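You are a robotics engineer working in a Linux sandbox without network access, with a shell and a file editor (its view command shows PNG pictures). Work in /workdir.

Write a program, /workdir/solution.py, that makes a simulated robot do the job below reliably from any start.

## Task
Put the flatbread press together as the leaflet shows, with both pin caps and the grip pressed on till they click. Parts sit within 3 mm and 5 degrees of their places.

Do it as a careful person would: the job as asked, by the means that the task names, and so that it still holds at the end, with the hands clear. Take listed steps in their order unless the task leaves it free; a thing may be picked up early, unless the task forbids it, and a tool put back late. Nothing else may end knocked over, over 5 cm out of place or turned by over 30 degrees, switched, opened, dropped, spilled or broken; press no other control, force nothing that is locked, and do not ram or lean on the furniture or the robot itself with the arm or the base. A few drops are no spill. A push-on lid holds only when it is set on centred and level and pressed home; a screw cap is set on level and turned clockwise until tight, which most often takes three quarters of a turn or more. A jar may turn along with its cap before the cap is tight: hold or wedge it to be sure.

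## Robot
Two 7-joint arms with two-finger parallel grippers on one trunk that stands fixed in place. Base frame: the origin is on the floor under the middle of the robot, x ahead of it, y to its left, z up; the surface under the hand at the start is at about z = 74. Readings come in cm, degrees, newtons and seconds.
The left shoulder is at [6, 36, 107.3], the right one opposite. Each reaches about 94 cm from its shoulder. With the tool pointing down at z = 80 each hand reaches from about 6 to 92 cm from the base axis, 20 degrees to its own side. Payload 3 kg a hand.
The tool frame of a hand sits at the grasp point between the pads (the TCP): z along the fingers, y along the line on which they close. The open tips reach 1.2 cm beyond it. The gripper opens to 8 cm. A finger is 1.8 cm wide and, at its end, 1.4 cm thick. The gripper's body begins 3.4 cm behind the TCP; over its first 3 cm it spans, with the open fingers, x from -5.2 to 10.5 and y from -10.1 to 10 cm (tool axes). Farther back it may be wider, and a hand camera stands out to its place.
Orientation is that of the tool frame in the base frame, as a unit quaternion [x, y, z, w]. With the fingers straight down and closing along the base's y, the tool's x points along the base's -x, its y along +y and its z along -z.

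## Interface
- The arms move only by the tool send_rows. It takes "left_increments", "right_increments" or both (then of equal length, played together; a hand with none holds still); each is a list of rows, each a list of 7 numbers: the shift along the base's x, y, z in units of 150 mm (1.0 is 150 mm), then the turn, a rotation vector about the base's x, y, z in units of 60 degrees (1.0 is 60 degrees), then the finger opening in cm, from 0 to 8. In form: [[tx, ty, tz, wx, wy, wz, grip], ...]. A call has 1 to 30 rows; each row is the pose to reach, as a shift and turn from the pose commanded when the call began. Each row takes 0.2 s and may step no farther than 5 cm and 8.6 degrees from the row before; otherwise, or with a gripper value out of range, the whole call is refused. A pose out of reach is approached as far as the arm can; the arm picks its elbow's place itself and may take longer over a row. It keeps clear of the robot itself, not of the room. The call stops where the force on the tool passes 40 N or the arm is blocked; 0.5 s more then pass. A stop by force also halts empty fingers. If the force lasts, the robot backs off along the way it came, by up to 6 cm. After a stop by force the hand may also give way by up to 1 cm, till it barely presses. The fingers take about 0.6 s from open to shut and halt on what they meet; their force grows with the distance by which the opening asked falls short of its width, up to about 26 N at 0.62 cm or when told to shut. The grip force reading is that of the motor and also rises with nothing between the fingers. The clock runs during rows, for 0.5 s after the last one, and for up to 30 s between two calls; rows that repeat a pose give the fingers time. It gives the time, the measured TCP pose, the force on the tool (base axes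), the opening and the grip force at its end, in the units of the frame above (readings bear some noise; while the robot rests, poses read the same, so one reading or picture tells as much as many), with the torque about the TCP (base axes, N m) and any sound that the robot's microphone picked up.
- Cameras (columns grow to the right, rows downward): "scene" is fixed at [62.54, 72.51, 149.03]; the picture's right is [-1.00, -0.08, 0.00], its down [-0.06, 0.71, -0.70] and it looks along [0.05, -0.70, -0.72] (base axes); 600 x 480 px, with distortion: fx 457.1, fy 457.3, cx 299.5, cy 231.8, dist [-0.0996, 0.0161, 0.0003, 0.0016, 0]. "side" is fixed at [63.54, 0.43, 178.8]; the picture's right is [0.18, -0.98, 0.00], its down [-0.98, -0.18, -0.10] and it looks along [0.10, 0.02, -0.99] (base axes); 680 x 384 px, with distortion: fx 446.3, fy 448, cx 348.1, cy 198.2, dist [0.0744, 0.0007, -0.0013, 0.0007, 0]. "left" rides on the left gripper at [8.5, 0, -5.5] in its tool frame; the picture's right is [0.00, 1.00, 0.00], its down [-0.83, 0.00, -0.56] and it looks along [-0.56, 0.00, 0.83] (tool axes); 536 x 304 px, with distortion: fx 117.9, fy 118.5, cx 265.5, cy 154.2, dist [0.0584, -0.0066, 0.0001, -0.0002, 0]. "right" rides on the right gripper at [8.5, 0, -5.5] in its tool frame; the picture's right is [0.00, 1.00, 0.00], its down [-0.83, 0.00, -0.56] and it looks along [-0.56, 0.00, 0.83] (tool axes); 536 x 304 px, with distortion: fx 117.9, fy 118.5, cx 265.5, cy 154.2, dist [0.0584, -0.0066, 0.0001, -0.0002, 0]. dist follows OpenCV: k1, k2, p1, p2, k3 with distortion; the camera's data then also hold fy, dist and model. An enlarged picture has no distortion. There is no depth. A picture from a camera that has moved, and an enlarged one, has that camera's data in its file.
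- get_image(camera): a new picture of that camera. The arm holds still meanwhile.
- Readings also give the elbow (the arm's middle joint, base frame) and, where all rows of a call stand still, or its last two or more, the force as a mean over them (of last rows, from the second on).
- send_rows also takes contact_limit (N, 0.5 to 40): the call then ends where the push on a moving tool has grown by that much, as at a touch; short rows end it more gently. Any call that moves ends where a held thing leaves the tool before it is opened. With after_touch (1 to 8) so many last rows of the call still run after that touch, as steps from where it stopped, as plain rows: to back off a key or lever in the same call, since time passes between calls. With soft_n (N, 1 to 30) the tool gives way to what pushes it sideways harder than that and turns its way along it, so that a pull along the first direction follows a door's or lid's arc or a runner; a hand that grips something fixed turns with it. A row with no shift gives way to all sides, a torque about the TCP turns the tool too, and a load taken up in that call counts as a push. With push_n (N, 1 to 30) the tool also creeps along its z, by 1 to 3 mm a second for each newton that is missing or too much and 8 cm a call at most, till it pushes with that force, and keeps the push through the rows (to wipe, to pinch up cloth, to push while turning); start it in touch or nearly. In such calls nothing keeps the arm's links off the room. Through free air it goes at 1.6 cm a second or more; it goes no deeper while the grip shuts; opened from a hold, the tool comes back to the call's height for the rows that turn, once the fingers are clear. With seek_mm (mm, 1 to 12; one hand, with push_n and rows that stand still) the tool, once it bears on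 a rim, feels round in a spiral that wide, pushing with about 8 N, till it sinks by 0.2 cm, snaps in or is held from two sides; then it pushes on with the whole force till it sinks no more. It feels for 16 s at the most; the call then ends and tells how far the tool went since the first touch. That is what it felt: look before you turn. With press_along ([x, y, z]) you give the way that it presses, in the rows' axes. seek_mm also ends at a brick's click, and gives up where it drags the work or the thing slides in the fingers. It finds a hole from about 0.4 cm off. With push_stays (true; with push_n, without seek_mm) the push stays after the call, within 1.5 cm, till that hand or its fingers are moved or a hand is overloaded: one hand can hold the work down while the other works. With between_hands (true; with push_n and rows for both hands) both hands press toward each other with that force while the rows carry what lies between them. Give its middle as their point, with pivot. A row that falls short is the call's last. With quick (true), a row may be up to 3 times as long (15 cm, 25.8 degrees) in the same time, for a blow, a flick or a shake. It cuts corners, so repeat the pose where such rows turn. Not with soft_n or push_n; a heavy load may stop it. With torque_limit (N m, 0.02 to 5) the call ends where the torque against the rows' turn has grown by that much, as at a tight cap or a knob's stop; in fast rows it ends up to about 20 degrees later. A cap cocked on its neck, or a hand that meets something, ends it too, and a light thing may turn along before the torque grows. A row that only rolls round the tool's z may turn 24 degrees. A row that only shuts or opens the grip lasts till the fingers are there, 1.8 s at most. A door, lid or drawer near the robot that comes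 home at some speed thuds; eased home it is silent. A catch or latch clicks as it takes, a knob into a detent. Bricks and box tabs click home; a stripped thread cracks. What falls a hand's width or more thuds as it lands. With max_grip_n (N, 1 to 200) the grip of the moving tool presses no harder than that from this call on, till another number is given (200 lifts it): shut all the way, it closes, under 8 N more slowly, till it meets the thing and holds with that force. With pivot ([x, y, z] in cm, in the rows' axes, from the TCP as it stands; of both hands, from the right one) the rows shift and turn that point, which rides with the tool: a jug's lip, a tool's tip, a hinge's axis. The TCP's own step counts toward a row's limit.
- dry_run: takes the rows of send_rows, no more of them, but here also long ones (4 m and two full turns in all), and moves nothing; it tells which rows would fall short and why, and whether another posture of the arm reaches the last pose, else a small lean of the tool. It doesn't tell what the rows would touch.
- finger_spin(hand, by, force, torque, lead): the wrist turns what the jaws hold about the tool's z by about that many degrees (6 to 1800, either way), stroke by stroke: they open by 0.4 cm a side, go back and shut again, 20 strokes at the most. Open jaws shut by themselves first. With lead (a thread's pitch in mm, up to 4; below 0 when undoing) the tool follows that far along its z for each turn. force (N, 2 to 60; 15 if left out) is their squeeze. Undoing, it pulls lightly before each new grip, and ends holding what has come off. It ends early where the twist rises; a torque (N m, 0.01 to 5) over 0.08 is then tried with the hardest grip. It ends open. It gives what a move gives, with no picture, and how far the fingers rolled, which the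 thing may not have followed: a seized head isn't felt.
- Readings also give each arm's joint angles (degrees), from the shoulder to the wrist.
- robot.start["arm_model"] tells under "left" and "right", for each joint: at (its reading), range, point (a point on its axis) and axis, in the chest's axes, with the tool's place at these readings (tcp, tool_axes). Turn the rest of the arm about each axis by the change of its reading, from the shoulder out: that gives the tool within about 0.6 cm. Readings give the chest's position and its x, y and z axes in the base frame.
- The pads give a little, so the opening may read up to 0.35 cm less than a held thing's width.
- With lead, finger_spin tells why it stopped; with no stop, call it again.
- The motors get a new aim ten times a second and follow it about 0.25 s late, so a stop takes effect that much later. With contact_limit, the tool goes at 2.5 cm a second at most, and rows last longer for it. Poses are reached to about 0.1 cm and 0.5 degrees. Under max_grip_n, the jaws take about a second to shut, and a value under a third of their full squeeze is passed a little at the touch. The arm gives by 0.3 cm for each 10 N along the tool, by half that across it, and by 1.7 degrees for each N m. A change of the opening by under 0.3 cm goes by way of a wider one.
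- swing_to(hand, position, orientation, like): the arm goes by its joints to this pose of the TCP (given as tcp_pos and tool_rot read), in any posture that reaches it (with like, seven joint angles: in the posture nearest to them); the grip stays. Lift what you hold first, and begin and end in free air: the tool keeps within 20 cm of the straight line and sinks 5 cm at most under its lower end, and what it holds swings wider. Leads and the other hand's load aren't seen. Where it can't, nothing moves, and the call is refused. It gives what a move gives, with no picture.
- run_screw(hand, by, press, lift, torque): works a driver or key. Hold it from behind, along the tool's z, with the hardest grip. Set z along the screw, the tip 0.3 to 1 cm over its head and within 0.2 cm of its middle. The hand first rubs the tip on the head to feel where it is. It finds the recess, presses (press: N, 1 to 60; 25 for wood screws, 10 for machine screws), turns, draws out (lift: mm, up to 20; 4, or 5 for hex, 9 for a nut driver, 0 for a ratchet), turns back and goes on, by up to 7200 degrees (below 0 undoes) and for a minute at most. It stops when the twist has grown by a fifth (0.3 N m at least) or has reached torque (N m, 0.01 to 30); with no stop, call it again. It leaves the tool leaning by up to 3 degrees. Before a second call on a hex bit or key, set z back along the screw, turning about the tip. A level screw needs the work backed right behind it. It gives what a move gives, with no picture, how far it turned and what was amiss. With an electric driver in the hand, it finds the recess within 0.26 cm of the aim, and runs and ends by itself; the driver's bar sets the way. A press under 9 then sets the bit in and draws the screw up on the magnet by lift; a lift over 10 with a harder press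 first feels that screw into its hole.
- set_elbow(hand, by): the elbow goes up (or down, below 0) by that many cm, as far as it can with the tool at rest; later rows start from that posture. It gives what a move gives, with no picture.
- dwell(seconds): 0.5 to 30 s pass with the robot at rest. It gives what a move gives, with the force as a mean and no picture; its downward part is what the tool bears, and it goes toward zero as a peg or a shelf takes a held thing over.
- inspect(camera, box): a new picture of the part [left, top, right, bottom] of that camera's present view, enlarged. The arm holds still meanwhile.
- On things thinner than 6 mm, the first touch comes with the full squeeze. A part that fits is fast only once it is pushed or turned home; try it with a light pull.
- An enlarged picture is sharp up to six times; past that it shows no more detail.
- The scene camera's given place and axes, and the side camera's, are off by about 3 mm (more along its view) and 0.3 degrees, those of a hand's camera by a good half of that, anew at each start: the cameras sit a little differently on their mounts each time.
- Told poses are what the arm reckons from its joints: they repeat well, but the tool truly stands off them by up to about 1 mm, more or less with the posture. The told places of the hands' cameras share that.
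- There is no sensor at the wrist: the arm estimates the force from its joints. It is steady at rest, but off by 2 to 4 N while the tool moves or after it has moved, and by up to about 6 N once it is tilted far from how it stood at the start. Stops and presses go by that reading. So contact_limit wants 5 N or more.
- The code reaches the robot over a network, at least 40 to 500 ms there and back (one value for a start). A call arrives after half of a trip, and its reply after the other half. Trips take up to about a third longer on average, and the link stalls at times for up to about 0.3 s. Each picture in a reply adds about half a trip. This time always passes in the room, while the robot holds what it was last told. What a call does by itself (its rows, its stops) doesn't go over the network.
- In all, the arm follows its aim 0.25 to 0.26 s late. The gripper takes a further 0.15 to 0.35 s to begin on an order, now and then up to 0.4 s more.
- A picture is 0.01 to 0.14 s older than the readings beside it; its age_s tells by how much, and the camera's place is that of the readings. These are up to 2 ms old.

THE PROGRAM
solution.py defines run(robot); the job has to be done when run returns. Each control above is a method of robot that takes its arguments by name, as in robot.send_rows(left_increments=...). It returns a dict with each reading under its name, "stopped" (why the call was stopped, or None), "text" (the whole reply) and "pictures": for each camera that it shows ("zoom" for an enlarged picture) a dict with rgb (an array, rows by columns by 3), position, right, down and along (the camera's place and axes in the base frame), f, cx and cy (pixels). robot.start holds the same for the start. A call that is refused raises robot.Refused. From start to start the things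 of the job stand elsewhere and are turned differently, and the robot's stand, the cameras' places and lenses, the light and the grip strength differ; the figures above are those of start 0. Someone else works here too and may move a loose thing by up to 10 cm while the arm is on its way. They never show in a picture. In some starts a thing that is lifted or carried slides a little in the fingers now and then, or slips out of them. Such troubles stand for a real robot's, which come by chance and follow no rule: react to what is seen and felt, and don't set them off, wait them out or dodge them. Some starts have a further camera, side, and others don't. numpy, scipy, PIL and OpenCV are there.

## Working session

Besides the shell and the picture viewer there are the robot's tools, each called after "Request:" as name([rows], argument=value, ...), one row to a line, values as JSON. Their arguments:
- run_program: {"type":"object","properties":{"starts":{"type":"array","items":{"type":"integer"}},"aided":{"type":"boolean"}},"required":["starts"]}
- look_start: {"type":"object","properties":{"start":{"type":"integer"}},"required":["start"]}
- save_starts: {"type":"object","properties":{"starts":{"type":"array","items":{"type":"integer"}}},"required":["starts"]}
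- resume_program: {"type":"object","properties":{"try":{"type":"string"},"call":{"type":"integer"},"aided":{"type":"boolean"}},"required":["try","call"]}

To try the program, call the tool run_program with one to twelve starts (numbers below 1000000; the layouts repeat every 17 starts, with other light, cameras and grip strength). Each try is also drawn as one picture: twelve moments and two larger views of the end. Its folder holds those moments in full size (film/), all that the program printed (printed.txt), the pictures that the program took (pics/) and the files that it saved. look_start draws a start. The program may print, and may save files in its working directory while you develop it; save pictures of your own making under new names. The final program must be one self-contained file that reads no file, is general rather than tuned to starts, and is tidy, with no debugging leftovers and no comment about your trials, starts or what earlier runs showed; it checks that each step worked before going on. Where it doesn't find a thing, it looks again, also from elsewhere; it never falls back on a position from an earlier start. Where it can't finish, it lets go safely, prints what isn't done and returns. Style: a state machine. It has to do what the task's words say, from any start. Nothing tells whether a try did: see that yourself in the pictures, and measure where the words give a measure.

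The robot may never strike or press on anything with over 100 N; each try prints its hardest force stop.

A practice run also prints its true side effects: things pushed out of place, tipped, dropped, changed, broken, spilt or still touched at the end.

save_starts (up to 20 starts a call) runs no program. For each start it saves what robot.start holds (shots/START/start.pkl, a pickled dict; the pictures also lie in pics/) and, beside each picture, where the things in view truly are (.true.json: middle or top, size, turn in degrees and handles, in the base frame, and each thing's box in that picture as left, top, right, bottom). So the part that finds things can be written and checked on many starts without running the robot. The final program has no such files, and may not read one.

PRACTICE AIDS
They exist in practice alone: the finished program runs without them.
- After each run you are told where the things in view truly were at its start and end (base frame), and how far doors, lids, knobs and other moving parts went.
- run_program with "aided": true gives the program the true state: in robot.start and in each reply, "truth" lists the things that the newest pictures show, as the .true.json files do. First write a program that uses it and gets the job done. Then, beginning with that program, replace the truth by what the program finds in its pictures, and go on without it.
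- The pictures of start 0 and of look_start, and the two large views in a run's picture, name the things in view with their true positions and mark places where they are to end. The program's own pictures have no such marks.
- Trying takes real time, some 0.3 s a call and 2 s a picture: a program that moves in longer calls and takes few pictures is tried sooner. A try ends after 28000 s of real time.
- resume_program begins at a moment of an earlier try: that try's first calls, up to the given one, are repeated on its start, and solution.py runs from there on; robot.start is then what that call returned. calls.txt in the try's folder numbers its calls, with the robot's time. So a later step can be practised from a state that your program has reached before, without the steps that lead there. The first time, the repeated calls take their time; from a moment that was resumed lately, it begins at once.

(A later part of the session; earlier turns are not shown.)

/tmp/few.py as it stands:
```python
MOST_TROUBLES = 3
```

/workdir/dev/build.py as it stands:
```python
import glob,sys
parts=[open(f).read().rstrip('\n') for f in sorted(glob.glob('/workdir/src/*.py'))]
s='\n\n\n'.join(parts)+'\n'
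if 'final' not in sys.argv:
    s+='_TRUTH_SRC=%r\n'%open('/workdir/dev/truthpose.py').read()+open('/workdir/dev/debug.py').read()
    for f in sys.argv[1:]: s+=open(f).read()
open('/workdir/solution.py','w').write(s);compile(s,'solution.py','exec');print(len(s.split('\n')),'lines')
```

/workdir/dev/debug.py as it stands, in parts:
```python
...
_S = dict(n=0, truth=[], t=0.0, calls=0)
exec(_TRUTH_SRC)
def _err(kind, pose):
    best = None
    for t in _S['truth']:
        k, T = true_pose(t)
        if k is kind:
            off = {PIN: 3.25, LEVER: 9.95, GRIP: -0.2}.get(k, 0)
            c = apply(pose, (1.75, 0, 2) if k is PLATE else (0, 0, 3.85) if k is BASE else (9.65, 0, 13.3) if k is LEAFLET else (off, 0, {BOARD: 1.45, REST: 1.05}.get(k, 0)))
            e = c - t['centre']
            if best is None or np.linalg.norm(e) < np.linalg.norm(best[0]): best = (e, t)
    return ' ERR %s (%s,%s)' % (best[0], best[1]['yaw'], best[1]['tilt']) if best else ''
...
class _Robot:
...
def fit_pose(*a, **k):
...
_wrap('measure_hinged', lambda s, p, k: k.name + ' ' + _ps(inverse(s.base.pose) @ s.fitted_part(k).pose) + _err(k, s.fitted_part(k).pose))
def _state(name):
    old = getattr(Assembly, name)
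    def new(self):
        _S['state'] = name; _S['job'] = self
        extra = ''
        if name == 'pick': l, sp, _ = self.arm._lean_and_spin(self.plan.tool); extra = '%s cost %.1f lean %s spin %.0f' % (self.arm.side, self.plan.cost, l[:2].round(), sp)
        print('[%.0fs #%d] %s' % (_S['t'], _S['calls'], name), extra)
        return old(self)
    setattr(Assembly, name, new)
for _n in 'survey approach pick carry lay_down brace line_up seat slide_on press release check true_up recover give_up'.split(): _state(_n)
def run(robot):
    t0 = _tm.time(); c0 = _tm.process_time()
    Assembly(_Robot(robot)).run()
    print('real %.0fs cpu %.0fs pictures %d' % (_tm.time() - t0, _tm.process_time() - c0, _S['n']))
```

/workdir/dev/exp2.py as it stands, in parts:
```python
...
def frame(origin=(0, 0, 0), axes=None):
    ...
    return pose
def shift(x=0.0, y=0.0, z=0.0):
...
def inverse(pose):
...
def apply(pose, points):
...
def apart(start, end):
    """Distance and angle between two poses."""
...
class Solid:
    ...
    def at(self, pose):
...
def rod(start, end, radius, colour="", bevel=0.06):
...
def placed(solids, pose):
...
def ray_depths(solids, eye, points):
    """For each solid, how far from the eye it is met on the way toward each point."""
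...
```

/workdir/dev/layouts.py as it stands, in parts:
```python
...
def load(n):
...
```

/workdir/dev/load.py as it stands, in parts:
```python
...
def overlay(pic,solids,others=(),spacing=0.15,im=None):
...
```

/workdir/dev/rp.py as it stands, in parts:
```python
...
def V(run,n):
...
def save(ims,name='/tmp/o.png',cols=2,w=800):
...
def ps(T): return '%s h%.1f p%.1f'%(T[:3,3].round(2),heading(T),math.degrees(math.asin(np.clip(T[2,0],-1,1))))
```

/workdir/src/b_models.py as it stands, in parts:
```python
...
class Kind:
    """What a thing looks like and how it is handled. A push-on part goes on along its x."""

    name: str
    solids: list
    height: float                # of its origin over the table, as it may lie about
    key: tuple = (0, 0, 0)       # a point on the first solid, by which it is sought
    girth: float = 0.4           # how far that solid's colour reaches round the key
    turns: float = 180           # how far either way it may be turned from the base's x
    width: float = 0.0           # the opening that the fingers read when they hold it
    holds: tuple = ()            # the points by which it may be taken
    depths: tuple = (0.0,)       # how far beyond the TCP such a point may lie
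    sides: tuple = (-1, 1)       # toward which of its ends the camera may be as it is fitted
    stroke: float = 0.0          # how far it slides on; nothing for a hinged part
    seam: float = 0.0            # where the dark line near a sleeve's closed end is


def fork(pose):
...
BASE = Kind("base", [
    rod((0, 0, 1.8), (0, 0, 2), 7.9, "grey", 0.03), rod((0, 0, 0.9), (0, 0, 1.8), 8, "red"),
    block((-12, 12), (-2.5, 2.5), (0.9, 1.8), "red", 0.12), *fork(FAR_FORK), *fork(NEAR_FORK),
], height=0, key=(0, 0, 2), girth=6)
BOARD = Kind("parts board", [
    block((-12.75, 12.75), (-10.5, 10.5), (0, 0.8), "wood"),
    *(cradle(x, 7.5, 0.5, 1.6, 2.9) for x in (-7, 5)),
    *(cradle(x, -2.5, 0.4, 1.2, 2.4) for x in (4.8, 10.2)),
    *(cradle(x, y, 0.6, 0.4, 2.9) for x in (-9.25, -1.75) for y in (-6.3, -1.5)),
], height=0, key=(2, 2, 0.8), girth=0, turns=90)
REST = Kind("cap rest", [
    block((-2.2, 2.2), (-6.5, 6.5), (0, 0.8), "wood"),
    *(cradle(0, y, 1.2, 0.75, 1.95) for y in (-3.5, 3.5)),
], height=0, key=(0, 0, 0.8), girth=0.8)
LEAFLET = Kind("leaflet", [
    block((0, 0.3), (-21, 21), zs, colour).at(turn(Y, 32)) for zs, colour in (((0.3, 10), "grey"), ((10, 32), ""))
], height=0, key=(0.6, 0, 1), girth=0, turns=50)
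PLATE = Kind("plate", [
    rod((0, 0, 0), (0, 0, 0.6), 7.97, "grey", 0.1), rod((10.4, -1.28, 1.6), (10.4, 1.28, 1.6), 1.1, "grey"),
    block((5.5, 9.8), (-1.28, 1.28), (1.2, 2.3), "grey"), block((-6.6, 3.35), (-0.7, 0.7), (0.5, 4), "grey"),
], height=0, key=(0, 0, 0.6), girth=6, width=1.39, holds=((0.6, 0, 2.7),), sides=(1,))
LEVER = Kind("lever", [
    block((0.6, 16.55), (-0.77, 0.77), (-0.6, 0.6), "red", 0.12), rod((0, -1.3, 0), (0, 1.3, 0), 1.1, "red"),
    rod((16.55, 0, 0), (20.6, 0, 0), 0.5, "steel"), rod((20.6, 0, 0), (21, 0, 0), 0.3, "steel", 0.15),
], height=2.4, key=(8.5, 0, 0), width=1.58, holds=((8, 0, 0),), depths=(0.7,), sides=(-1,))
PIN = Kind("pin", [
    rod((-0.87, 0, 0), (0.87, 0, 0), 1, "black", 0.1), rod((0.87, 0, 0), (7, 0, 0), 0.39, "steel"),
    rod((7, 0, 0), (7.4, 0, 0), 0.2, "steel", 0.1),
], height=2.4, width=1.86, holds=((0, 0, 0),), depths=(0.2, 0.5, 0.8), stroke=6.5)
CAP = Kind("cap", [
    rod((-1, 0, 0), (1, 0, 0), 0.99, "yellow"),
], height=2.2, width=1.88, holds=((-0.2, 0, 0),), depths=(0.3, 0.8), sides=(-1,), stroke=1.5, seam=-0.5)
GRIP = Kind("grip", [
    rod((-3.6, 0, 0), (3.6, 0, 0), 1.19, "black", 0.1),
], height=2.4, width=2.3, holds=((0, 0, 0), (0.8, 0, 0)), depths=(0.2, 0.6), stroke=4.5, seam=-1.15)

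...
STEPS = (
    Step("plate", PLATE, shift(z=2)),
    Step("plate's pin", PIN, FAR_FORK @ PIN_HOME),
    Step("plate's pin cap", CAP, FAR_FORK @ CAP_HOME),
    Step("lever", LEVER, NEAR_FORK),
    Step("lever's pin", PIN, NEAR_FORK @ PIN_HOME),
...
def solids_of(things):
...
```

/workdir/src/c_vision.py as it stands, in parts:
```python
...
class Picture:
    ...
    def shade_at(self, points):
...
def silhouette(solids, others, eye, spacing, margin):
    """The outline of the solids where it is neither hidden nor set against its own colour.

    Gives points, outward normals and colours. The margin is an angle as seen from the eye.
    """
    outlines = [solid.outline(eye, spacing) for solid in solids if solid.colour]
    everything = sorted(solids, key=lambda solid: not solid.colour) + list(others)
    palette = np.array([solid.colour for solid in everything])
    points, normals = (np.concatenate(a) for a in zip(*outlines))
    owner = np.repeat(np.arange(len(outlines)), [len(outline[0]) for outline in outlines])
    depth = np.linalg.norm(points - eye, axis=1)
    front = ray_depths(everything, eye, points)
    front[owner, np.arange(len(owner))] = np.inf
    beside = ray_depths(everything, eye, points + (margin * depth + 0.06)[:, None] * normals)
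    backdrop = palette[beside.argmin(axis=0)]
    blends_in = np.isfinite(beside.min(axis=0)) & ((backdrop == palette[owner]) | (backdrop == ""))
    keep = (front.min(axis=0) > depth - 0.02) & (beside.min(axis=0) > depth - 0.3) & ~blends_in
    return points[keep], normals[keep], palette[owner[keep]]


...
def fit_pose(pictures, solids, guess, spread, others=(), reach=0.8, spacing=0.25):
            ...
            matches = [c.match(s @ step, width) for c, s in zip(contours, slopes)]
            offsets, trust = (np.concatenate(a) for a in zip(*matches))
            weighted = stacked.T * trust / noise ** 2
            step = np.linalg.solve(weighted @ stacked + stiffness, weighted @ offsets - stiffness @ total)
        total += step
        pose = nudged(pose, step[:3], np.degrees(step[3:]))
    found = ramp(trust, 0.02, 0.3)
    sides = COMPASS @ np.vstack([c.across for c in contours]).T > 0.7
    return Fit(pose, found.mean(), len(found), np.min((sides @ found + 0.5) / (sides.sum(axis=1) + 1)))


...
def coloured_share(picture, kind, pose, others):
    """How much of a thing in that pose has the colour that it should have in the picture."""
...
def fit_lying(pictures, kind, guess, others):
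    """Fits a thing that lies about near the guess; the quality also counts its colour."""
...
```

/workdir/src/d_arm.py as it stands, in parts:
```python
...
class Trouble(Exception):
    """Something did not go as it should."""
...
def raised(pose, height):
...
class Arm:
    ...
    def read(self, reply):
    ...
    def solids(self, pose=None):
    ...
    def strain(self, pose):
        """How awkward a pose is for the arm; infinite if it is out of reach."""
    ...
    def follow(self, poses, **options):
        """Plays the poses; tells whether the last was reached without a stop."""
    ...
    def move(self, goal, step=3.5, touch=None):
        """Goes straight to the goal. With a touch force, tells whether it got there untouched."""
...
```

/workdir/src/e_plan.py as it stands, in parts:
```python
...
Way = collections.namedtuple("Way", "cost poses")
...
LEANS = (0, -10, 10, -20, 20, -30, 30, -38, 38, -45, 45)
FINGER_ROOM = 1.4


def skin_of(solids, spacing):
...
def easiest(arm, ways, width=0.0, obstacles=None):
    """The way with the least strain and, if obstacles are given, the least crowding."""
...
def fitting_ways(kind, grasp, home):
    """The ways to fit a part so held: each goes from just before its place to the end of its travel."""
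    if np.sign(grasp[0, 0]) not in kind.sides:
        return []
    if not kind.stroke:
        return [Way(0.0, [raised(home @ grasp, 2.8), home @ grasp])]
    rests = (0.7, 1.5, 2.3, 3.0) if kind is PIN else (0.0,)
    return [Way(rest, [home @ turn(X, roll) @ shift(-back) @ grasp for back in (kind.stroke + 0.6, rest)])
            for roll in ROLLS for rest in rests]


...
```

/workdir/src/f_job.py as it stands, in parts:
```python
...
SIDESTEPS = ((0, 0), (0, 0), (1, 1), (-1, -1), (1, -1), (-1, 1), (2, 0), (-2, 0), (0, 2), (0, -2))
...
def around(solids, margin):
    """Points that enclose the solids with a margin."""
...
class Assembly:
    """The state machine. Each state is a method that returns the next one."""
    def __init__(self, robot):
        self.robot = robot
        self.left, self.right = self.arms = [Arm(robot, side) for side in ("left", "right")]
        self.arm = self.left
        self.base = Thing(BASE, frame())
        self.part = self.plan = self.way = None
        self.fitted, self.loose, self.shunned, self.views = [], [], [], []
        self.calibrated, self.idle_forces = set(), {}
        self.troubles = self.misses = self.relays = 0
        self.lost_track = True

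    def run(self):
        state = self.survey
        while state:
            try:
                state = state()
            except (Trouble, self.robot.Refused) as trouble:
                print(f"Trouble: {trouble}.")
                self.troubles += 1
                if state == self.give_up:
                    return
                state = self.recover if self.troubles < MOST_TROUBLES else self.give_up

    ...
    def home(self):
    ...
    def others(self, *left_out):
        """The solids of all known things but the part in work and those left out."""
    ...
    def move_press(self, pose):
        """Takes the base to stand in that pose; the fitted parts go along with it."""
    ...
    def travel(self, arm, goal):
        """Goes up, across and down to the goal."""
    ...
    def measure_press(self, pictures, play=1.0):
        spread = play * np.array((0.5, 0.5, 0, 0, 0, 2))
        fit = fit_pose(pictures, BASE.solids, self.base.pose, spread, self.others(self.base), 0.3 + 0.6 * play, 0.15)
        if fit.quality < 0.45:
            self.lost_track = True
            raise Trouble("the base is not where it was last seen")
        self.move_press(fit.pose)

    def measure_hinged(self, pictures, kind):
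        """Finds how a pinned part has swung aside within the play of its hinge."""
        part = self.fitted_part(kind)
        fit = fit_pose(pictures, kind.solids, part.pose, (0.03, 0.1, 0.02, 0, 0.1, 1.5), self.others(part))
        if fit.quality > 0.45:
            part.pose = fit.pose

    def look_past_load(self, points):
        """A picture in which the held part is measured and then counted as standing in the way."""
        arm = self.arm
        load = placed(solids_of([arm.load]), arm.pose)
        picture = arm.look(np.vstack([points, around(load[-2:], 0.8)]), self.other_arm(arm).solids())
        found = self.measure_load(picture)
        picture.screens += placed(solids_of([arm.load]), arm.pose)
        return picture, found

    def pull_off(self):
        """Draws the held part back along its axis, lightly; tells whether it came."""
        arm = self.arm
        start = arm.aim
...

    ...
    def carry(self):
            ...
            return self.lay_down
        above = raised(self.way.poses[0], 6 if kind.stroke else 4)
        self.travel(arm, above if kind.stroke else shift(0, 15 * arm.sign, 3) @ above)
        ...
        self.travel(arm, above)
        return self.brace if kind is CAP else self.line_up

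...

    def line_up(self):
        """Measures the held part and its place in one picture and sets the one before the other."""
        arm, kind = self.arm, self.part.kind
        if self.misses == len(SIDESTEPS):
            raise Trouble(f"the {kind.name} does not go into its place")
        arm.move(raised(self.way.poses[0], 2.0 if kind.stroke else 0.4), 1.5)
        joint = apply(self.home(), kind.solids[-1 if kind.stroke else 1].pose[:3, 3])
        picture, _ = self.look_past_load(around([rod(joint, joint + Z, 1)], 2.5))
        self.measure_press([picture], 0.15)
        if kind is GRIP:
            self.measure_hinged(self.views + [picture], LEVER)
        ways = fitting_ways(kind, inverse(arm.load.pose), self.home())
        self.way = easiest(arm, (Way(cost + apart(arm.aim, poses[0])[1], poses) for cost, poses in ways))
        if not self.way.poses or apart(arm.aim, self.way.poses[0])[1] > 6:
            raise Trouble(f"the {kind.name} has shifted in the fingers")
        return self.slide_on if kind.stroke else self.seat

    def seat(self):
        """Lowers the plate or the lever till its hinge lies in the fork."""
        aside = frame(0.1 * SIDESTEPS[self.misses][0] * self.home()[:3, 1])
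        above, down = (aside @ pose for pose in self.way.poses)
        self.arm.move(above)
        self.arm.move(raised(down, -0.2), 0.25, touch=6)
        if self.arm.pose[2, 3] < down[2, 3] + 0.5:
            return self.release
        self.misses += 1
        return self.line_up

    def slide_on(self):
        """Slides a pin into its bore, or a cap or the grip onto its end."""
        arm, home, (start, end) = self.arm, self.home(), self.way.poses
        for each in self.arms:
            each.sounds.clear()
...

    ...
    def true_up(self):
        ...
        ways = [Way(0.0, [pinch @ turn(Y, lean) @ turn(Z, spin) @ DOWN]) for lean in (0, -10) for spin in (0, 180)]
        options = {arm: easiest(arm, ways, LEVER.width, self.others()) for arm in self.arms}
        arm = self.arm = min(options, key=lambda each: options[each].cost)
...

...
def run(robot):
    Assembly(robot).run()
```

View /tmp/o.png

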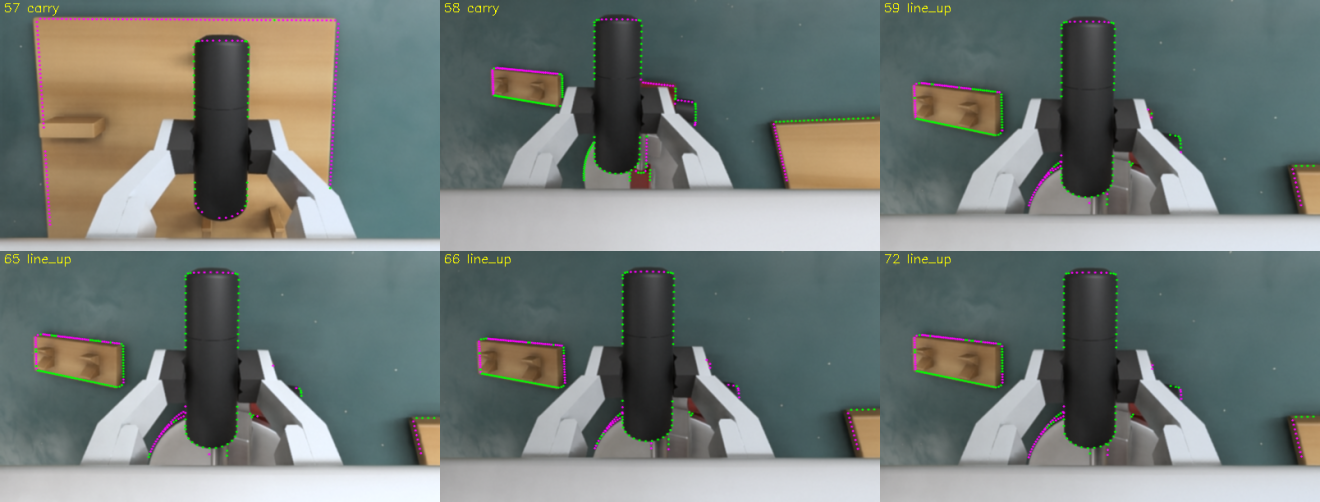

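```bash
cd /workdir && python3 - <<'EOF'
s=open('src/b_models.py').read()
s=s.replace('''    stroke: float''','''    lookouts: tuple = ((0, 0, 6),)  # from where, off its place, the camera sees past it to the press
    stroke: float''')
s=s.replace("holds=((0.6, 0, 2.7),), sides=(1,))","holds=((0.6, 0, 2.7),), sides=(1,), lookouts=((0, 15, 7),))")
s=s.replace("depths=(0.7,), sides=(-1,))","depths=(0.7,), sides=(-1,),\n    lookouts=((0, 13, 5),))")
s=s.replace('''    rod((-3.6, 0, 0), (3.6, 0, 0), 1.19, "black", 0.1),
''','''    rod((-3.7, 0, 0), (3.6, 0, 0), 1.19, "black", 0.1), rod((-3.9, 0, 0), (-3.4, 0, 0), 1.05, "black", 0.15),
''').replace("stroke=4.5, seam=-1.15)","stroke=4.5, seam=-1.15,\n    lookouts=((-8, 8, 8), (-8, -8, 8)))")
open('src/b_models.py','w').write(s)
s=open('src/e_plan.py').read()
s=s.replace("raised(home @ grasp, 2.8)","raised(home @ grasp, OVER_FORK)").replace("FINGER_ROOM = 1.4\n","FINGER_ROOM = 1.4\nOVER_FORK = 2.7\n")
open('src/e_plan.py','w').write(s)
s=open('src/f_job.py').read()
old=s[s.index("        above = raised(self.way.poses[0], 6 if"):s.index("        return self.brace if kind is CAP")]
new='''        views = []
        for x, y, z in kind.lookouts:
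            lookouts = (shift(x - back, y * arm.sign, z) @ self.way.poses[0] for back in range(0, 10, 2))
            self.travel(arm, min(lookouts, key=lambda pose: arm.strain(pose) == math.inf))
            views.append(self.look_past_load(around(solids_of([self.base]), 0.5))[0])
        self.measure_press(views)
        if kind is GRIP:
            self.measure_hinged(views, LEVER)
        self.aim_anew()
        self.travel(arm, raised(self.way.poses[0], 4))
'''
s=s.replace(old,new)
old=s[s.index("    def line_up(self)"):s.index("    def slide_on(self)")]
new='''    def line_up(self):
        """Measures the held part and its place in one picture and sets the one before the other."""
        arm, kind = self.arm, self.part.kind
        if self.misses == len(SIDESTEPS):
            raise Trouble(f"the {kind.name} does not go into its place")
        arm.move(raised(self.way.poses[0], 2.0 if kind.stroke else 0.0), 1.5)
        joint = kind.solids[-1 if kind.stroke else 1]
        for _ in range(4):
            picture, _ = self.look_past_load(around([joint.at(self.home())], 3))
            self.measure_press([picture], 0.15)
            self.aim_anew()
            aside = (inverse(self.home()) @ arm.pose @ arm.load.pose @ joint.pose)[1, 3]
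            distance, angle = apart(arm.pose, self.way.poses[0])
            if kind.stroke or (abs(aside) < 0.04 and distance < 0.25 and angle < 1):
                break
            arm.move(self.way.poses[0] if distance > 0.25 or angle > 1 else frame(-aside * self.home()[:3, 1]) @ arm.aim)
        return self.slide_on if kind.stroke else self.seat

    def seat(self):
        """Lowers the plate or the lever, swaying a little where its hinge enters the fork."""
        arm, across, down = self.arm, self.home()[:3, 1], self.way.poses[1]
        sways = 0.12 * (SIDESTEPS[self.misses][0] + np.sin(np.arange(17) * np.pi / 4))
        entry = [frame(sway * across - (0.25 + 0.04 * i) * Z) @ arm.aim for i, sway in enumerate(sways)]
        if arm.follow(entry, contact_limit=10):
            arm.move(raised(down, -0.2), 0.25, touch=6)
        if arm.pose[2, 3] < down[2, 3] + 0.5:
            return self.release
        self.misses += 1
        arm.move(raised(arm.aim, OVER_FORK + 1), 1.0)
        return self.carry

'''
s=s.replace(old,new)
s=s.replace('''    def pull_off(self):''','''    def aim_anew(self):
        """Sets the chosen way of fitting the part by the latest measurements."""
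        ways = fitting_ways(self.part.kind, inverse(self.arm.load.pose), self.home())
        chosen = self.way.poses[1]
        self.way = easiest(self.arm, (Way(sum(apart(chosen, poses[1])), poses) for _, poses in ways))
        if not self.way.poses or apart(chosen, self.way.poses[1])[1] > 6:
            raise Trouble(f"the {self.part.kind.name} has shifted in the fingers")

    def pull_off(self):''')
s=s.replace('''        if fit.quality < 0.45:
            self.lost_track = True
            raise Trouble("the base is not where it was last seen")
        self.move_press(fit.pose)
''','''        if fit.quality > 0.5 and fit.seen > 45:
            self.move_press(fit.pose)
        elif play == 1 or fit.seen > 100:
            self.lost_track = True
            raise Trouble("the base is not where it was last seen")
''')
old=s[s.index("        fit = fit_pose(pictures, kind.solids, part.pose, (0.03"):s.index("    def look_past_load")]
new='''        home = self.base.pose @ STEPS[self.fitted.index(part)].home
        fit = fit_pose(pictures, kind.solids, home, (0, 0.05, 0, 0, 0, 1.5), self.others(part), spacing=0.15)
        part.pose = fit.pose if fit.quality > 0.45 else home

'''
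s=s.replace(old,new)
s=s.replace("self.fitted, self.loose, self.shunned, self.views = [], [], [], []","self.fitted, self.loose, self.shunned = [], [], []")
open('src/f_job.py','w').write(s)
s=open('dev/debug.py').read()
s=s.replace("GRIP: -0.2}","GRIP: -0.15}").replace("if k is kind:","if k and k.name == kind.name:")
open('dev/debug.py','w').write(s)
EOF
python3 dev/build.py /tmp/few.py
```

```text
1491 lines
```

Request:
run_program(starts=[7], aided=true)

```text
start 7: the program ran to its end; ended at 433 s after 227 calls; force stops 0; side effects: none; picture: runs/017_start7/film.png
truly, at the start (base frame, cm): press plate middle [66.6, 28.5, 76.0], turned -3.0 degrees; press lever middle [69.6, -13.6, 77.0], turned -77.0 degrees; hinge pin middle [70.4, -25.7, 77.0], turned -82.0 degrees; hinge pin middle [63.1, -27.4, 77.0], turned -82.0 degrees; pin cap middle [81.3, 19.5, 76.6], turned 90.0 degrees; pin cap middle [81.2, 26.5, 76.6], turned 90.0 degrees; lever grip middle [78.9, -21.7, 77.0], turned -77.0 degrees; parts board middle [71.1, -20.9, 75.5], turned -77.0 degrees; press base middle [72.0, 3.5, 77.8], turned -90.0 degrees; cap rest middle [81.3, 23.0, 75.1], turned -90.0 degrees
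truly, at the end (base frame, cm): press plate middle [73.8, 3.6, 78.0], turned -90.0 degrees; press lever middle [71.6, 3.5, 80.6], turned -90.0 degrees; hinge pin middle [61.6, 3.4, 80.5], turned 180.0 degrees; hinge pin middle [82.4, 3.4, 77.5], turned -180.0 degrees; pin cap middle [82.4, 7.2, 77.5], turned -180.0 degrees; pin cap middle [61.6, 7.2, 80.5], turned 178.0 degrees; lever grip middle [79.0, -21.6, 77.0], turned -77.0 degrees; parts board middle [71.1, -20.9, 75.5], turned -77.0 degrees; cap rest middle [81.2, 22.9, 75.1], turned -91.0 degrees; press base middle [72.0, 3.5, 77.8], turned -90.0 degrees
0.96/67 [71.95  3.65 74.  ] h-0.3 p-0.0 ERR [-0.05  0.15  0.05] (-90.0,0)
[307s #177] slide_on 
      #179 l [61.54, 7.54, 81.35] F [-0.9, 0.5, -2.3] gap 1.91 26.4 
[311s #179] press 
      #180 l [61.56, 7.46, 81.37] F [-0.6, 0.8, -2.0] gap 1.91 26.4 
      #181 l [61.57, 7.42, 81.4] F [-0.6, 3.5, -1.7] gap 1.91 26.0 ['heard: snap']
[313s #181] release 
[321s #185] check 
    seek v53 cap q0.50 [61.47  7.24 80.51] h-89.9 p-1.6 ERR [-0.13  0.04  0.01] (178.0,90)
    part v53 q0.50/91 cap [61.5   7.21 80.57] h-90.3 p-0.5 ERR [-0.1   0.01  0.07] (178.0,90) mouth 0.17/0.06
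Trouble: the cap is not where it was last seen.
[325s #190] recover 
[329s #191] survey 
    seek v56 leaflet q0.94 [98.22  4.9  74.  ] h-4.9 p-0.0
    seek v59 leaflet q0.87 [98.25  4.07 74.  ] h-2.3 p0.0
    seek v58 base q0.82 [71.91  3.46 74.  ] h0.1 p-0.0 ERR [-0.09 -0.04  0.05] (-90.0,0)
    seek v58 cap q0.94 [61.53  7.13 80.44] h84.7 p0.6 ERR [-0.07 -0.07 -0.06] (178.0,90)
    seek v58 grip q0.94 [ 78.85 -21.72  77.  ] h11.4 p-5.7 ERR [-0.3  -0.15  0.01] (-77.0,91)
    seek v58 parts board q0.94 [ 71.05 -21.03  74.  ] h13.0 p-0.0 ERR [-0.05 -0.13 -0.05] (-77.0,0)
    seek v58 cap rest q0.98 [81.25 22.76 74.  ] h179.1 p0.0 ERR [ 0.05 -0.14 -0.05] (-91.0,0)
[341s #202] approach 
    seek v61 cap q0.49 [61.51  7.2  80.46] h90.1 p1.1 ERR [-0.09 -0.   -0.04] (178.0,90)
    part v61 q0.52/112 cap [61.53  7.13 80.44] h-95.3 p-0.6 ERR [-0.07 -0.07 -0.06] (178.0,90) mouth 0.08/0.02
Trouble: the cap is not where it was last seen.
[374s #207] recover 
[379s #209] survey 
    seek v64 leaflet q0.94 [98.27  4.89 74.  ] h-4.9 p-0.0
    seek v67 leaflet q0.87 [98.26  4.11 74.  ] h-2.3 p0.0
    seek v66 base q0.83 [71.91  3.44 74.  ] h0.1 p-0.0 ERR [-0.09 -0.06  0.05] (-90.0,0)
    seek v66 cap q0.93 [61.52  7.11 80.46] h-95.2 p-0.6 ERR [-0.08 -0.09 -0.04] (178.0,90)
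    seek v66 grip q0.94 [ 78.63 -21.74  77.18] h-168.9 p6.3 ERR [-0.23 -0.11  0.16] (-77.0,91)
    seek v66 parts board q0.94 [ 71.06 -21.04  74.  ] h13.0 p-0.0 ERR [-0.04 -0.14 -0.05] (-77.0,0)
    seek v66 cap rest q0.98 [81.24 22.77 74.  ] h-1.0 p-0.0 ERR [ 0.04 -0.13 -0.05] (-91.0,0)
[389s #219] approach 
    seek v69 cap q0.51 [61.5   7.23 80.49] h90.3 p1.5 ERR [-0.1   0.03 -0.01] (178.0,90)
    part v69 q0.51/112 cap [61.52  7.11 80.46] h-95.2 p-0.6 ERR [-0.08 -0.09 -0.04] (178.0,90) mouth 0.05/0.06
Trouble: the cap is not where it was last seen.
[424s #224] give_up 
Not done: lever's pin cap, grip
real 459s cpu 109s pictures 69
```

```bash
cd /workdir && grep -A9 "line_up" runs/017_start7/printed.txt | grep -B9 -A3 "seat" | cut -c1-120 | head -32; python3 dev/show.py 017 52 53 60; cat > /tmp/a.py <<'EOF'
exec(open('/workdir/dev/rp.py').read())
p=V('017',53);T=p.part.pose
print(p.shade_at(apply(T,[(0,y,0) for y in np.linspace(-1.2,1.2,9)])))
EOF
python3 /tmp/a.py
```

```text
[65s #29] line_up 
    load v13 q0.99/385 off [0.   0.01 0.06] h-0.2 p0.1 ERR [-0.08  0.04 -0.06] (-90.0,0)
    press v13 q0.67/186 [71.96  3.57 74.  ] h0.1 p0.0 ERR [-0.04  0.07  0.05] (-90.0,0)
[66s #31] seat 
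      #32 l [72.53, 3.56, 80.41] F [-1.1, 0.0, -5.7] gap 1.4 25.6 
      #33 l [72.63, 3.59, 78.54] F [-3.2, -1.8, -3.7] gap 1.4 26.3 
[73s #33] release 
--
      #96 l [82.16, 7.61, 78.37] F [0.6, -4.1, -1.7] gap 1.91 25.8 ['heard: snap']
[182s #96] release 
[190s #100] check 
--
[216s #119] line_up 
    load v36 q0.97/203 off [-0.01  0.    0.03] h-0.1 p0.3 ERR [ 0.07  0.02 -0.05] (-90.0,90)
    press v36 q0.57/204 [71.95  3.55 74.  ] h0.1 p-0.0 ERR [-0.05  0.05  0.05] (-90.0,0)
    load v37 q0.97/203 off [-0.    0.01  0.03] h-0.1 p0.2 ERR [ 0.06 -0.07 -0.04] (-90.0,90)
    press v37 q0.55/137 [71.98  3.51 74.  ] h-0.0 p-0.0 ERR [-0.02  0.01  0.05] (-90.0,0)
[218s #123] seat 
      #124 r [69.81, 3.51, 83.03] F [0.4, -0.7, -2.8] gap 1.6 26.4 
      #125 r [69.69, 3.49, 81.29] F [0.1, -0.3, 0.8] gap 1.6 26.4 
[225s #125] release 
[[-0.104  0.102  0.108  0.094  0.079  0.008  0.044  0.083  0.263]
 [-0.005  0.489  0.51   0.496  0.446  0.197  0.27   0.466  0.013]
 [ 4.535  4.921  4.986  5.132  5.208  5.401  5.231  5.184  4.448]]
```

View /tmp/o.png

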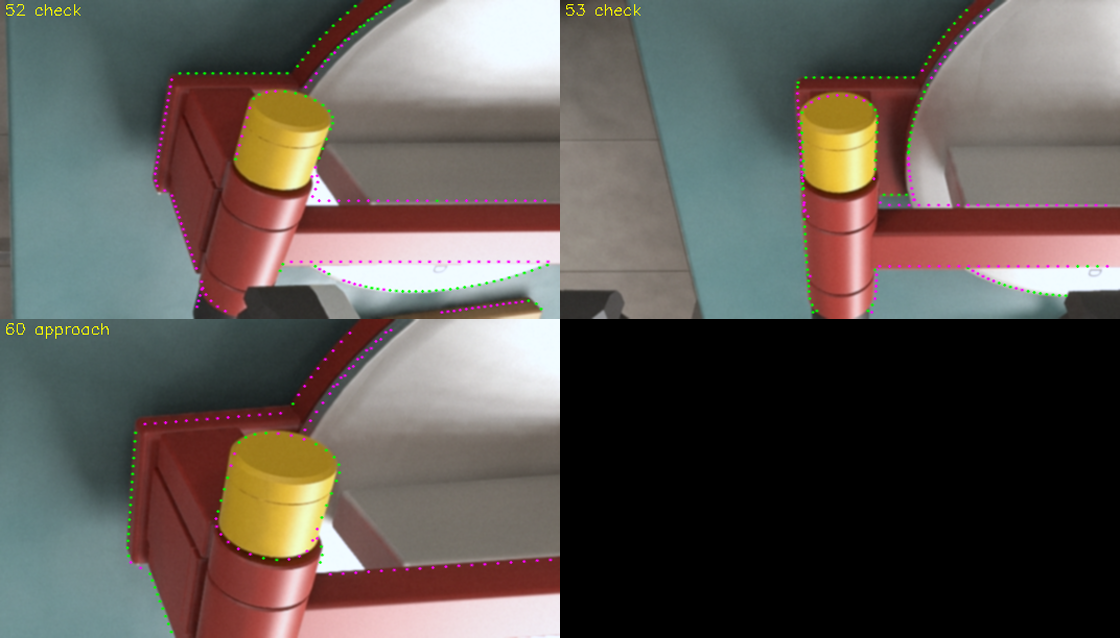

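```bash
cd /workdir && cat > dev/refit.py <<'EOF'
# python3 dev/refit.py RUN n m : refit the part in work in these views
exec(open('/workdir/dev/rp.py').read())
P=[V(sys.argv[1],int(n)) for n in sys.argv[2:]];p=P[-1];k=p.part.kind;oth=solids_of(p.world)
f=fit_lying(P,k,p.part.pose,oth);print(k.name,ps(f.pose),f[1:],[coloured_share(q,k,f.pose,oth) for q in P])
save([overlay(q,placed(k.solids,f.pose),oth) for q in P],w=560)
EOF
python3 dev/refit.py 017 52 53
```

```text
cap [61.47  7.24 80.51] h-89.9 p-1.6 (np.float64(0.5015856183697482), 91, np.float64(0.16666666666666666)) [np.float32(0.8333333), np.float32(0.7801249)]
```

View /tmp/o.png

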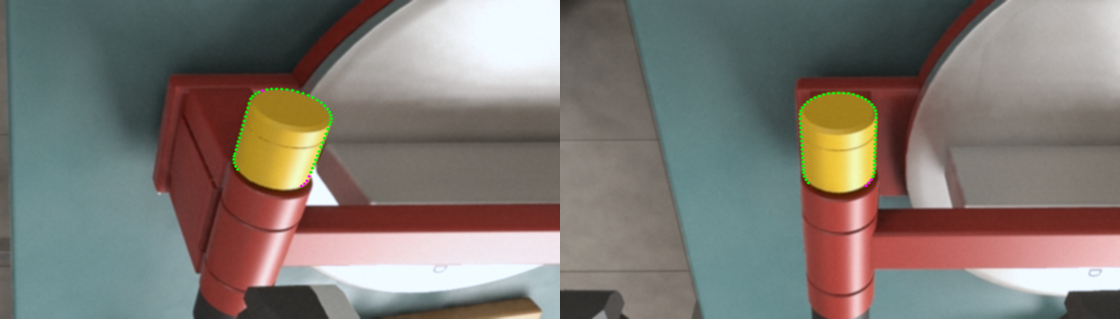

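```bash
cd /workdir && python3 - <<'EOF'
s=open('src/c_vision.py').read()
s=s.replace("(sides @ found + 0.5) / (sides.sum(axis=1) + 1)","(sides @ found + 1.6) / (sides.sum(axis=1) + 2)")
open('src/c_vision.py','w').write(s)
s=open('dev/debug.py').read()
s=s.replace("        return old(self)\n","        _P(open('st%d_%s.pkl' % (_S['calls'], name), 'wb')).dump((self.__dict__, _S['n']))\n        return old(self)\n")
s=s.replace("def _state(name):",'''_OBJ = {k.name: k for k in (BASE, BOARD, REST, LEAFLET, PLATE, LEVER, PIN, CAP, GRIP)}
_OBJ.update({c.__name__: c for c in (Thing, Arm, Way, Plan, Picture, Solid, Fit)})
class _P(_pk.Pickler):
    def persistent_id(s, o): return next((k for k, v in _OBJ.items() if v is o), None)
class _U(_pk.Unpickler):
    def persistent_load(s, k): return _OBJ[k]
def _state(name):''')
s=s.replace("    Assembly(_Robot(robot)).run()\n",'''    _OBJ['robot'] = _Robot(robot)
    if 'RESUME' in globals():
        job = Assembly.__new__(Assembly); job.__dict__, _S['n'] = _U(open(RESUME, 'rb')).load()
        n, name = RESUME.split('/st')[-1][:-4].split('_', 1); _S['calls'] = int(n); _S['job'] = job
        if 'experiment' in globals(): return experiment(job)
        job.run(getattr(job, name))
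    else:
        job = Assembly(_OBJ['robot']); job.run(job.survey)
''')
open('dev/debug.py','w').write(s)
s=open('src/f_job.py').read()
s=s.replace("    def run(self):\n        state = self.survey\n","    def run(self, state):\n").replace("    Assembly(robot).run()","    assembly = Assembly(robot)\n    assembly.run(assembly.survey)")
open('src/f_job.py','w').write(s)
s=open('dev/build.py').read()
s=s.replace("s+=open(f).read()","s+=('RESUME=%r\\n'%('/workdir/'+f) if f.endswith('.pkl') else open(f).read())")
open('dev/build.py','w').write(s)
EOF
python3 dev/build.py /tmp/few.py; cat > /tmp/a.py <<'EOF'
exec(open('/workdir/dev/rp.py').read())
ims=[]
for n in (13,37):
    p=V('017',n);b=p.world[0];oth=solids_of([p.load]+p.world[1:])
    f=fit_pose([p],BASE.solids,b.pose,(.075,.075,0,0,0,.3),oth,.39,.15);print(f[1:])
    ims.append(overlay(p,placed(BASE.solids,f.pose),oth))
save(ims,w=560)
EOF
python3 /tmp/a.py
```

```text
1505 lines
(np.float64(0.6660696136639013), 189, np.float64(0.41770743040495495))
(np.float64(0.5509944836066903), 137, np.float64(0.13873955135155502))
```

View /tmp/o.png

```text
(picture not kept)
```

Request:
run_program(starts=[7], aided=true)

```text
start 7: the program ran to its end; ended at 387 s after 233 calls; force stops 0; side effects: none; picture: runs/018_start7/film.png
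truly, at the start (base frame, cm): press plate middle [66.6, 28.5, 76.0], turned -3.0 degrees; press lever middle [69.6, -13.6, 77.0], turned -77.0 degrees; hinge pin middle [70.4, -25.7, 77.0], turned -82.0 degrees; hinge pin middle [63.1, -27.4, 77.0], turned -82.0 degrees; pin cap middle [81.3, 19.5, 76.6], turned 90.0 degrees; pin cap middle [81.2, 26.5, 76.6], turned 90.0 degrees; lever grip middle [78.9, -21.7, 77.0], turned -77.0 degrees; parts board middle [71.1, -20.9, 75.5], turned -77.0 degrees; press base middle [72.0, 3.5, 77.8], turned -90.0 degrees; cap rest middle [81.3, 23.0, 75.1], turned -90.0 degrees
truly, at the end (base frame, cm): press plate middle [73.7, 3.5, 78.0], turned -90.0 degrees; press lever middle [71.5, 3.5, 80.6], turned -90.0 degrees; hinge pin middle [82.4, 3.3, 77.5], turned -180.0 degrees; hinge pin middle [61.6, 3.4, 80.5], turned 180.0 degrees; pin cap middle [61.6, 7.2, 80.5], turned 0.0 degrees; pin cap middle [82.4, 7.1, 77.5], turned 180.0 degrees; lever grip middle [82.0, 3.5, 80.6], turned -90.0 degrees; parts board middle [71.1, -20.9, 75.5], turned -77.0 degrees; cap rest middle [81.2, 22.9, 75.1], turned -90.0 degrees; press base middle [72.0, 3.5, 77.8], turned -90.0 degrees
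-5.73, 81.32] F [0.9, -1.6, -0.1] gap 0.0 20.4 
      #185 r [61.49, -2.06, 81.25] F [-0.5, -6.7, -0.7] gap 0.0 19.8 
[312s #185] line_up 
    load v53 q0.74/33 off [ 0.09 -0.01 -0.  ] h0.1 p-0.6 ERR [-0.08 -0.02 -0.1 ] (9.0,91)
    press v53 q0.96/67 [71.92  3.6  74.  ] h-0.5 p-0.0 ERR [-0.08  0.1   0.05] (-90.0,0)
[313s #187] slide_on 
      #189 l [61.69, 7.56, 81.4] F [-0.5, -1.7, -1.3] gap 1.91 25.7 
[317s #189] press 
      #190 l [61.7, 7.57, 81.4] F [0.0, -1.8, -1.3] gap 1.91 26.0 
      #191 l [61.72, 7.52, 81.39] F [-0.3, -0.5, -1.3] gap 1.91 25.8 
      #192 l [61.67, 7.41, 81.33] F [-0.6, 0.4, -2.4] gap 1.91 25.9 ['heard: snap']
[320s #192] release 
[327s #196] check 
    part v55 q0.97/79 cap [61.53  7.17 80.47] h-89.6 p-2.5 ERR [-0.07 -0.03 -0.03] (0.0,90) mouth 0.18/0.05
    press v55 q0.91/344 [71.9   3.66 74.  ] h-0.3 p-0.0 ERR [-0.1   0.16  0.05] (-90.0,0)
The lever's pin cap is in place.
[331s #201] approach 
    part v57 q0.95/162 grip [ 78.83 -21.72  76.88] h-167.1 p0.3 ERR [-0.03  0.02 -0.12] (-77.0,91) mouth 0.32/0.00
[346s #208] pick right cost 4.6 lean [  7. -29.] spin 193
      #210 r [77.75, -21.93, 77.46] F [-1.0, -1.9, -0.7] gap 3.74 0.0 
      #211 r [77.75, -21.94, 77.49] gap 2.34 25.6
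      #212 r [77.74, -22.0, 80.97] gap 2.34 26.2
[355s #212] carry 
    load v58 q0.94/107 off [ 0.   -0.01  0.03] h0.0 p0.3 ERR [ 0.05 -0.06 -0.09] (-77.0,91)
    load v59 q0.92/111 off [ 0.   -0.01  0.03] h0.1 p0.6 ERR [ 0.02 -0.02 -0.13] (-90.0,90)
    load v60 q0.96/105 off [ 0.   -0.01 -0.  ] h0.1 p0.9 ERR [ 0.07  0.02 -0.1 ] (-90.0,90)
    press v60 q0.70/386 [72.12  3.46 74.  ] h0.1 p-0.0 ERR [ 0.12 -0.04  0.05] (-90.0,0)
    hinged v60 q0.84/354 lever [-10.4    0.06   6.6 ] h0.1 p-0.0 ERR [ 0.07  0.05 -0.  ] (-90.0,90)
[362s #218] line_up 
    load v61 q0.92/111 off [-0.   -0.01  0.02] h0.1 p0.7 ERR [ 0.02  0.02 -0.05] (-90.0,90)
    press v61 q0.42/38 [72.12  3.46 74.  ] h0.1 p-0.0 ERR [ 0.12 -0.04  0.05] (-90.0,0)
[364s #220] slide_on 
      #222 r [80.9, 3.38, 81.1] F [4.2, -1.1, -3.2] gap 2.34 26.2 
[370s #222] press 
      #223 r [80.82, 3.36, 81.04] F [4.7, -1.3, -2.8] gap 2.34 26.2 ['heard: snap']
[371s #223] release 
[375s #226] check 
    part v63 q0.92/183 grip [81.92  3.56 80.48] h-179.6 p0.7 ERR [ 0.07  0.06 -0.12] (-90.0,90) mouth 0.26/0.00
    press v63 q0.96/248 [72.09  3.52 74.  ] h0.0 p-0.0 ERR [0.09 0.02 0.05] (-90.0,0)
The grip is in place.
[380s #231] true_up 
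The press is put together.
real 364s cpu 51s pictures 63
```

View /workdir/runs/018_start7/film.png

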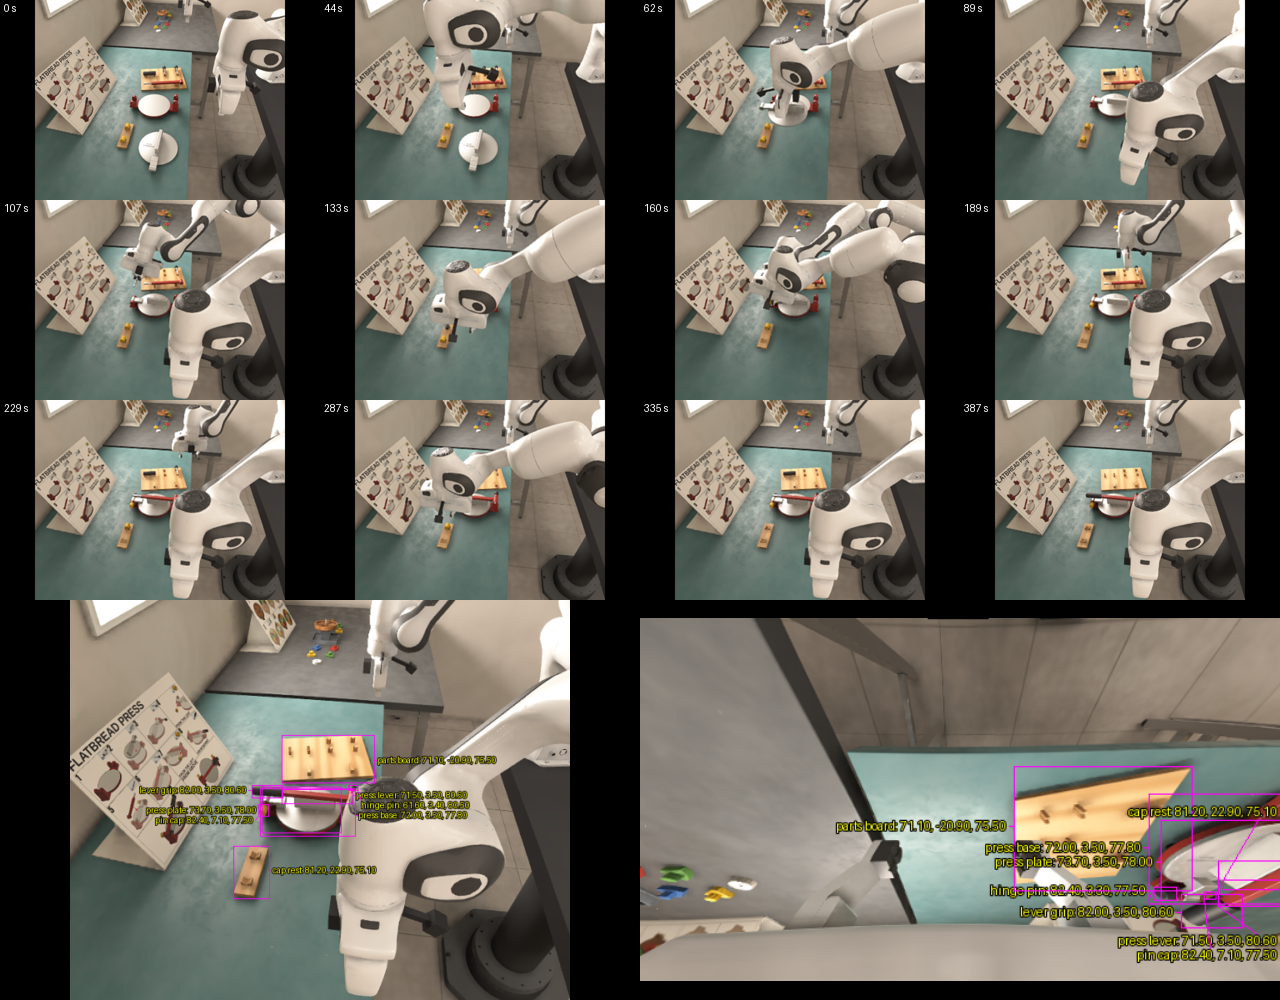

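```bash
cd /workdir; mkdir -p bak && cp -r src bak/src_018
```

```text
(no output)
```

```bash
cd /workdir && python3 - <<'EOF'
s=open('src/c_vision.py').read()
old=s[s.index("    beside = ray_depths("):s.index("    return points[keep], normals[keep], palette")]
new='''    keep = front.min(axis=0) > depth - 0.02
    for side in (-1, 1):
        beside = ray_depths(everything, eye, points + side * (margin * depth + 0.06)[:, None] * normals)
        nearest, colour = beside.min(axis=0), palette[beside.argmin(axis=0)]
        alike = colour == palette[owner]
        keep &= np.isinf(nearest) | (alike if side < 0 else ~alike & (colour != "") & (nearest > depth - 0.3))
'''
s=s.replace(old,new).replace("where it is neither hidden nor set against its own colour.","where it is in view, with their colour inside it and another outside.")
open('src/c_vision.py','w').write(s)
s=open('src/f_job.py').read()
s=s.replace("options = {arm: easiest(arm, ways, LEVER.width, self.others()) for arm in self.arms}","options = {arm: easiest(arm, ways, LEVER.width, solids_of(self.loose)) for arm in self.arms}")
open('src/f_job.py','w').write(s)
s=open('dev/debug.py').read()
s=s.replace("exec(_TRUTH_SRC)\n",'''exec(_TRUTH_SRC)
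import builtins as _b
_log = open('log.txt', 'w')
def print(*a, file=None, flush=True):
    _b.print(*a, file=file or _log, flush=True)
    if not file and str(a[0]).startswith(('Trouble', 'Not done', 'The press', 'real')): _b.print('#%d' % _S['calls'], *a)
''')
open('dev/debug.py','w').write(s)
EOF
echo "MOST_TROUBLES = 4" > /tmp/few.py; python3 /tmp/a.py; python3 dev/build.py /tmp/few.py
```

```text
(np.float64(0.9530574312339734), 131, np.float64(0.7998723842453357))
(np.float64(0.9092712791360128), 83, np.float64(0.6068498921427836))
1512 lines
```

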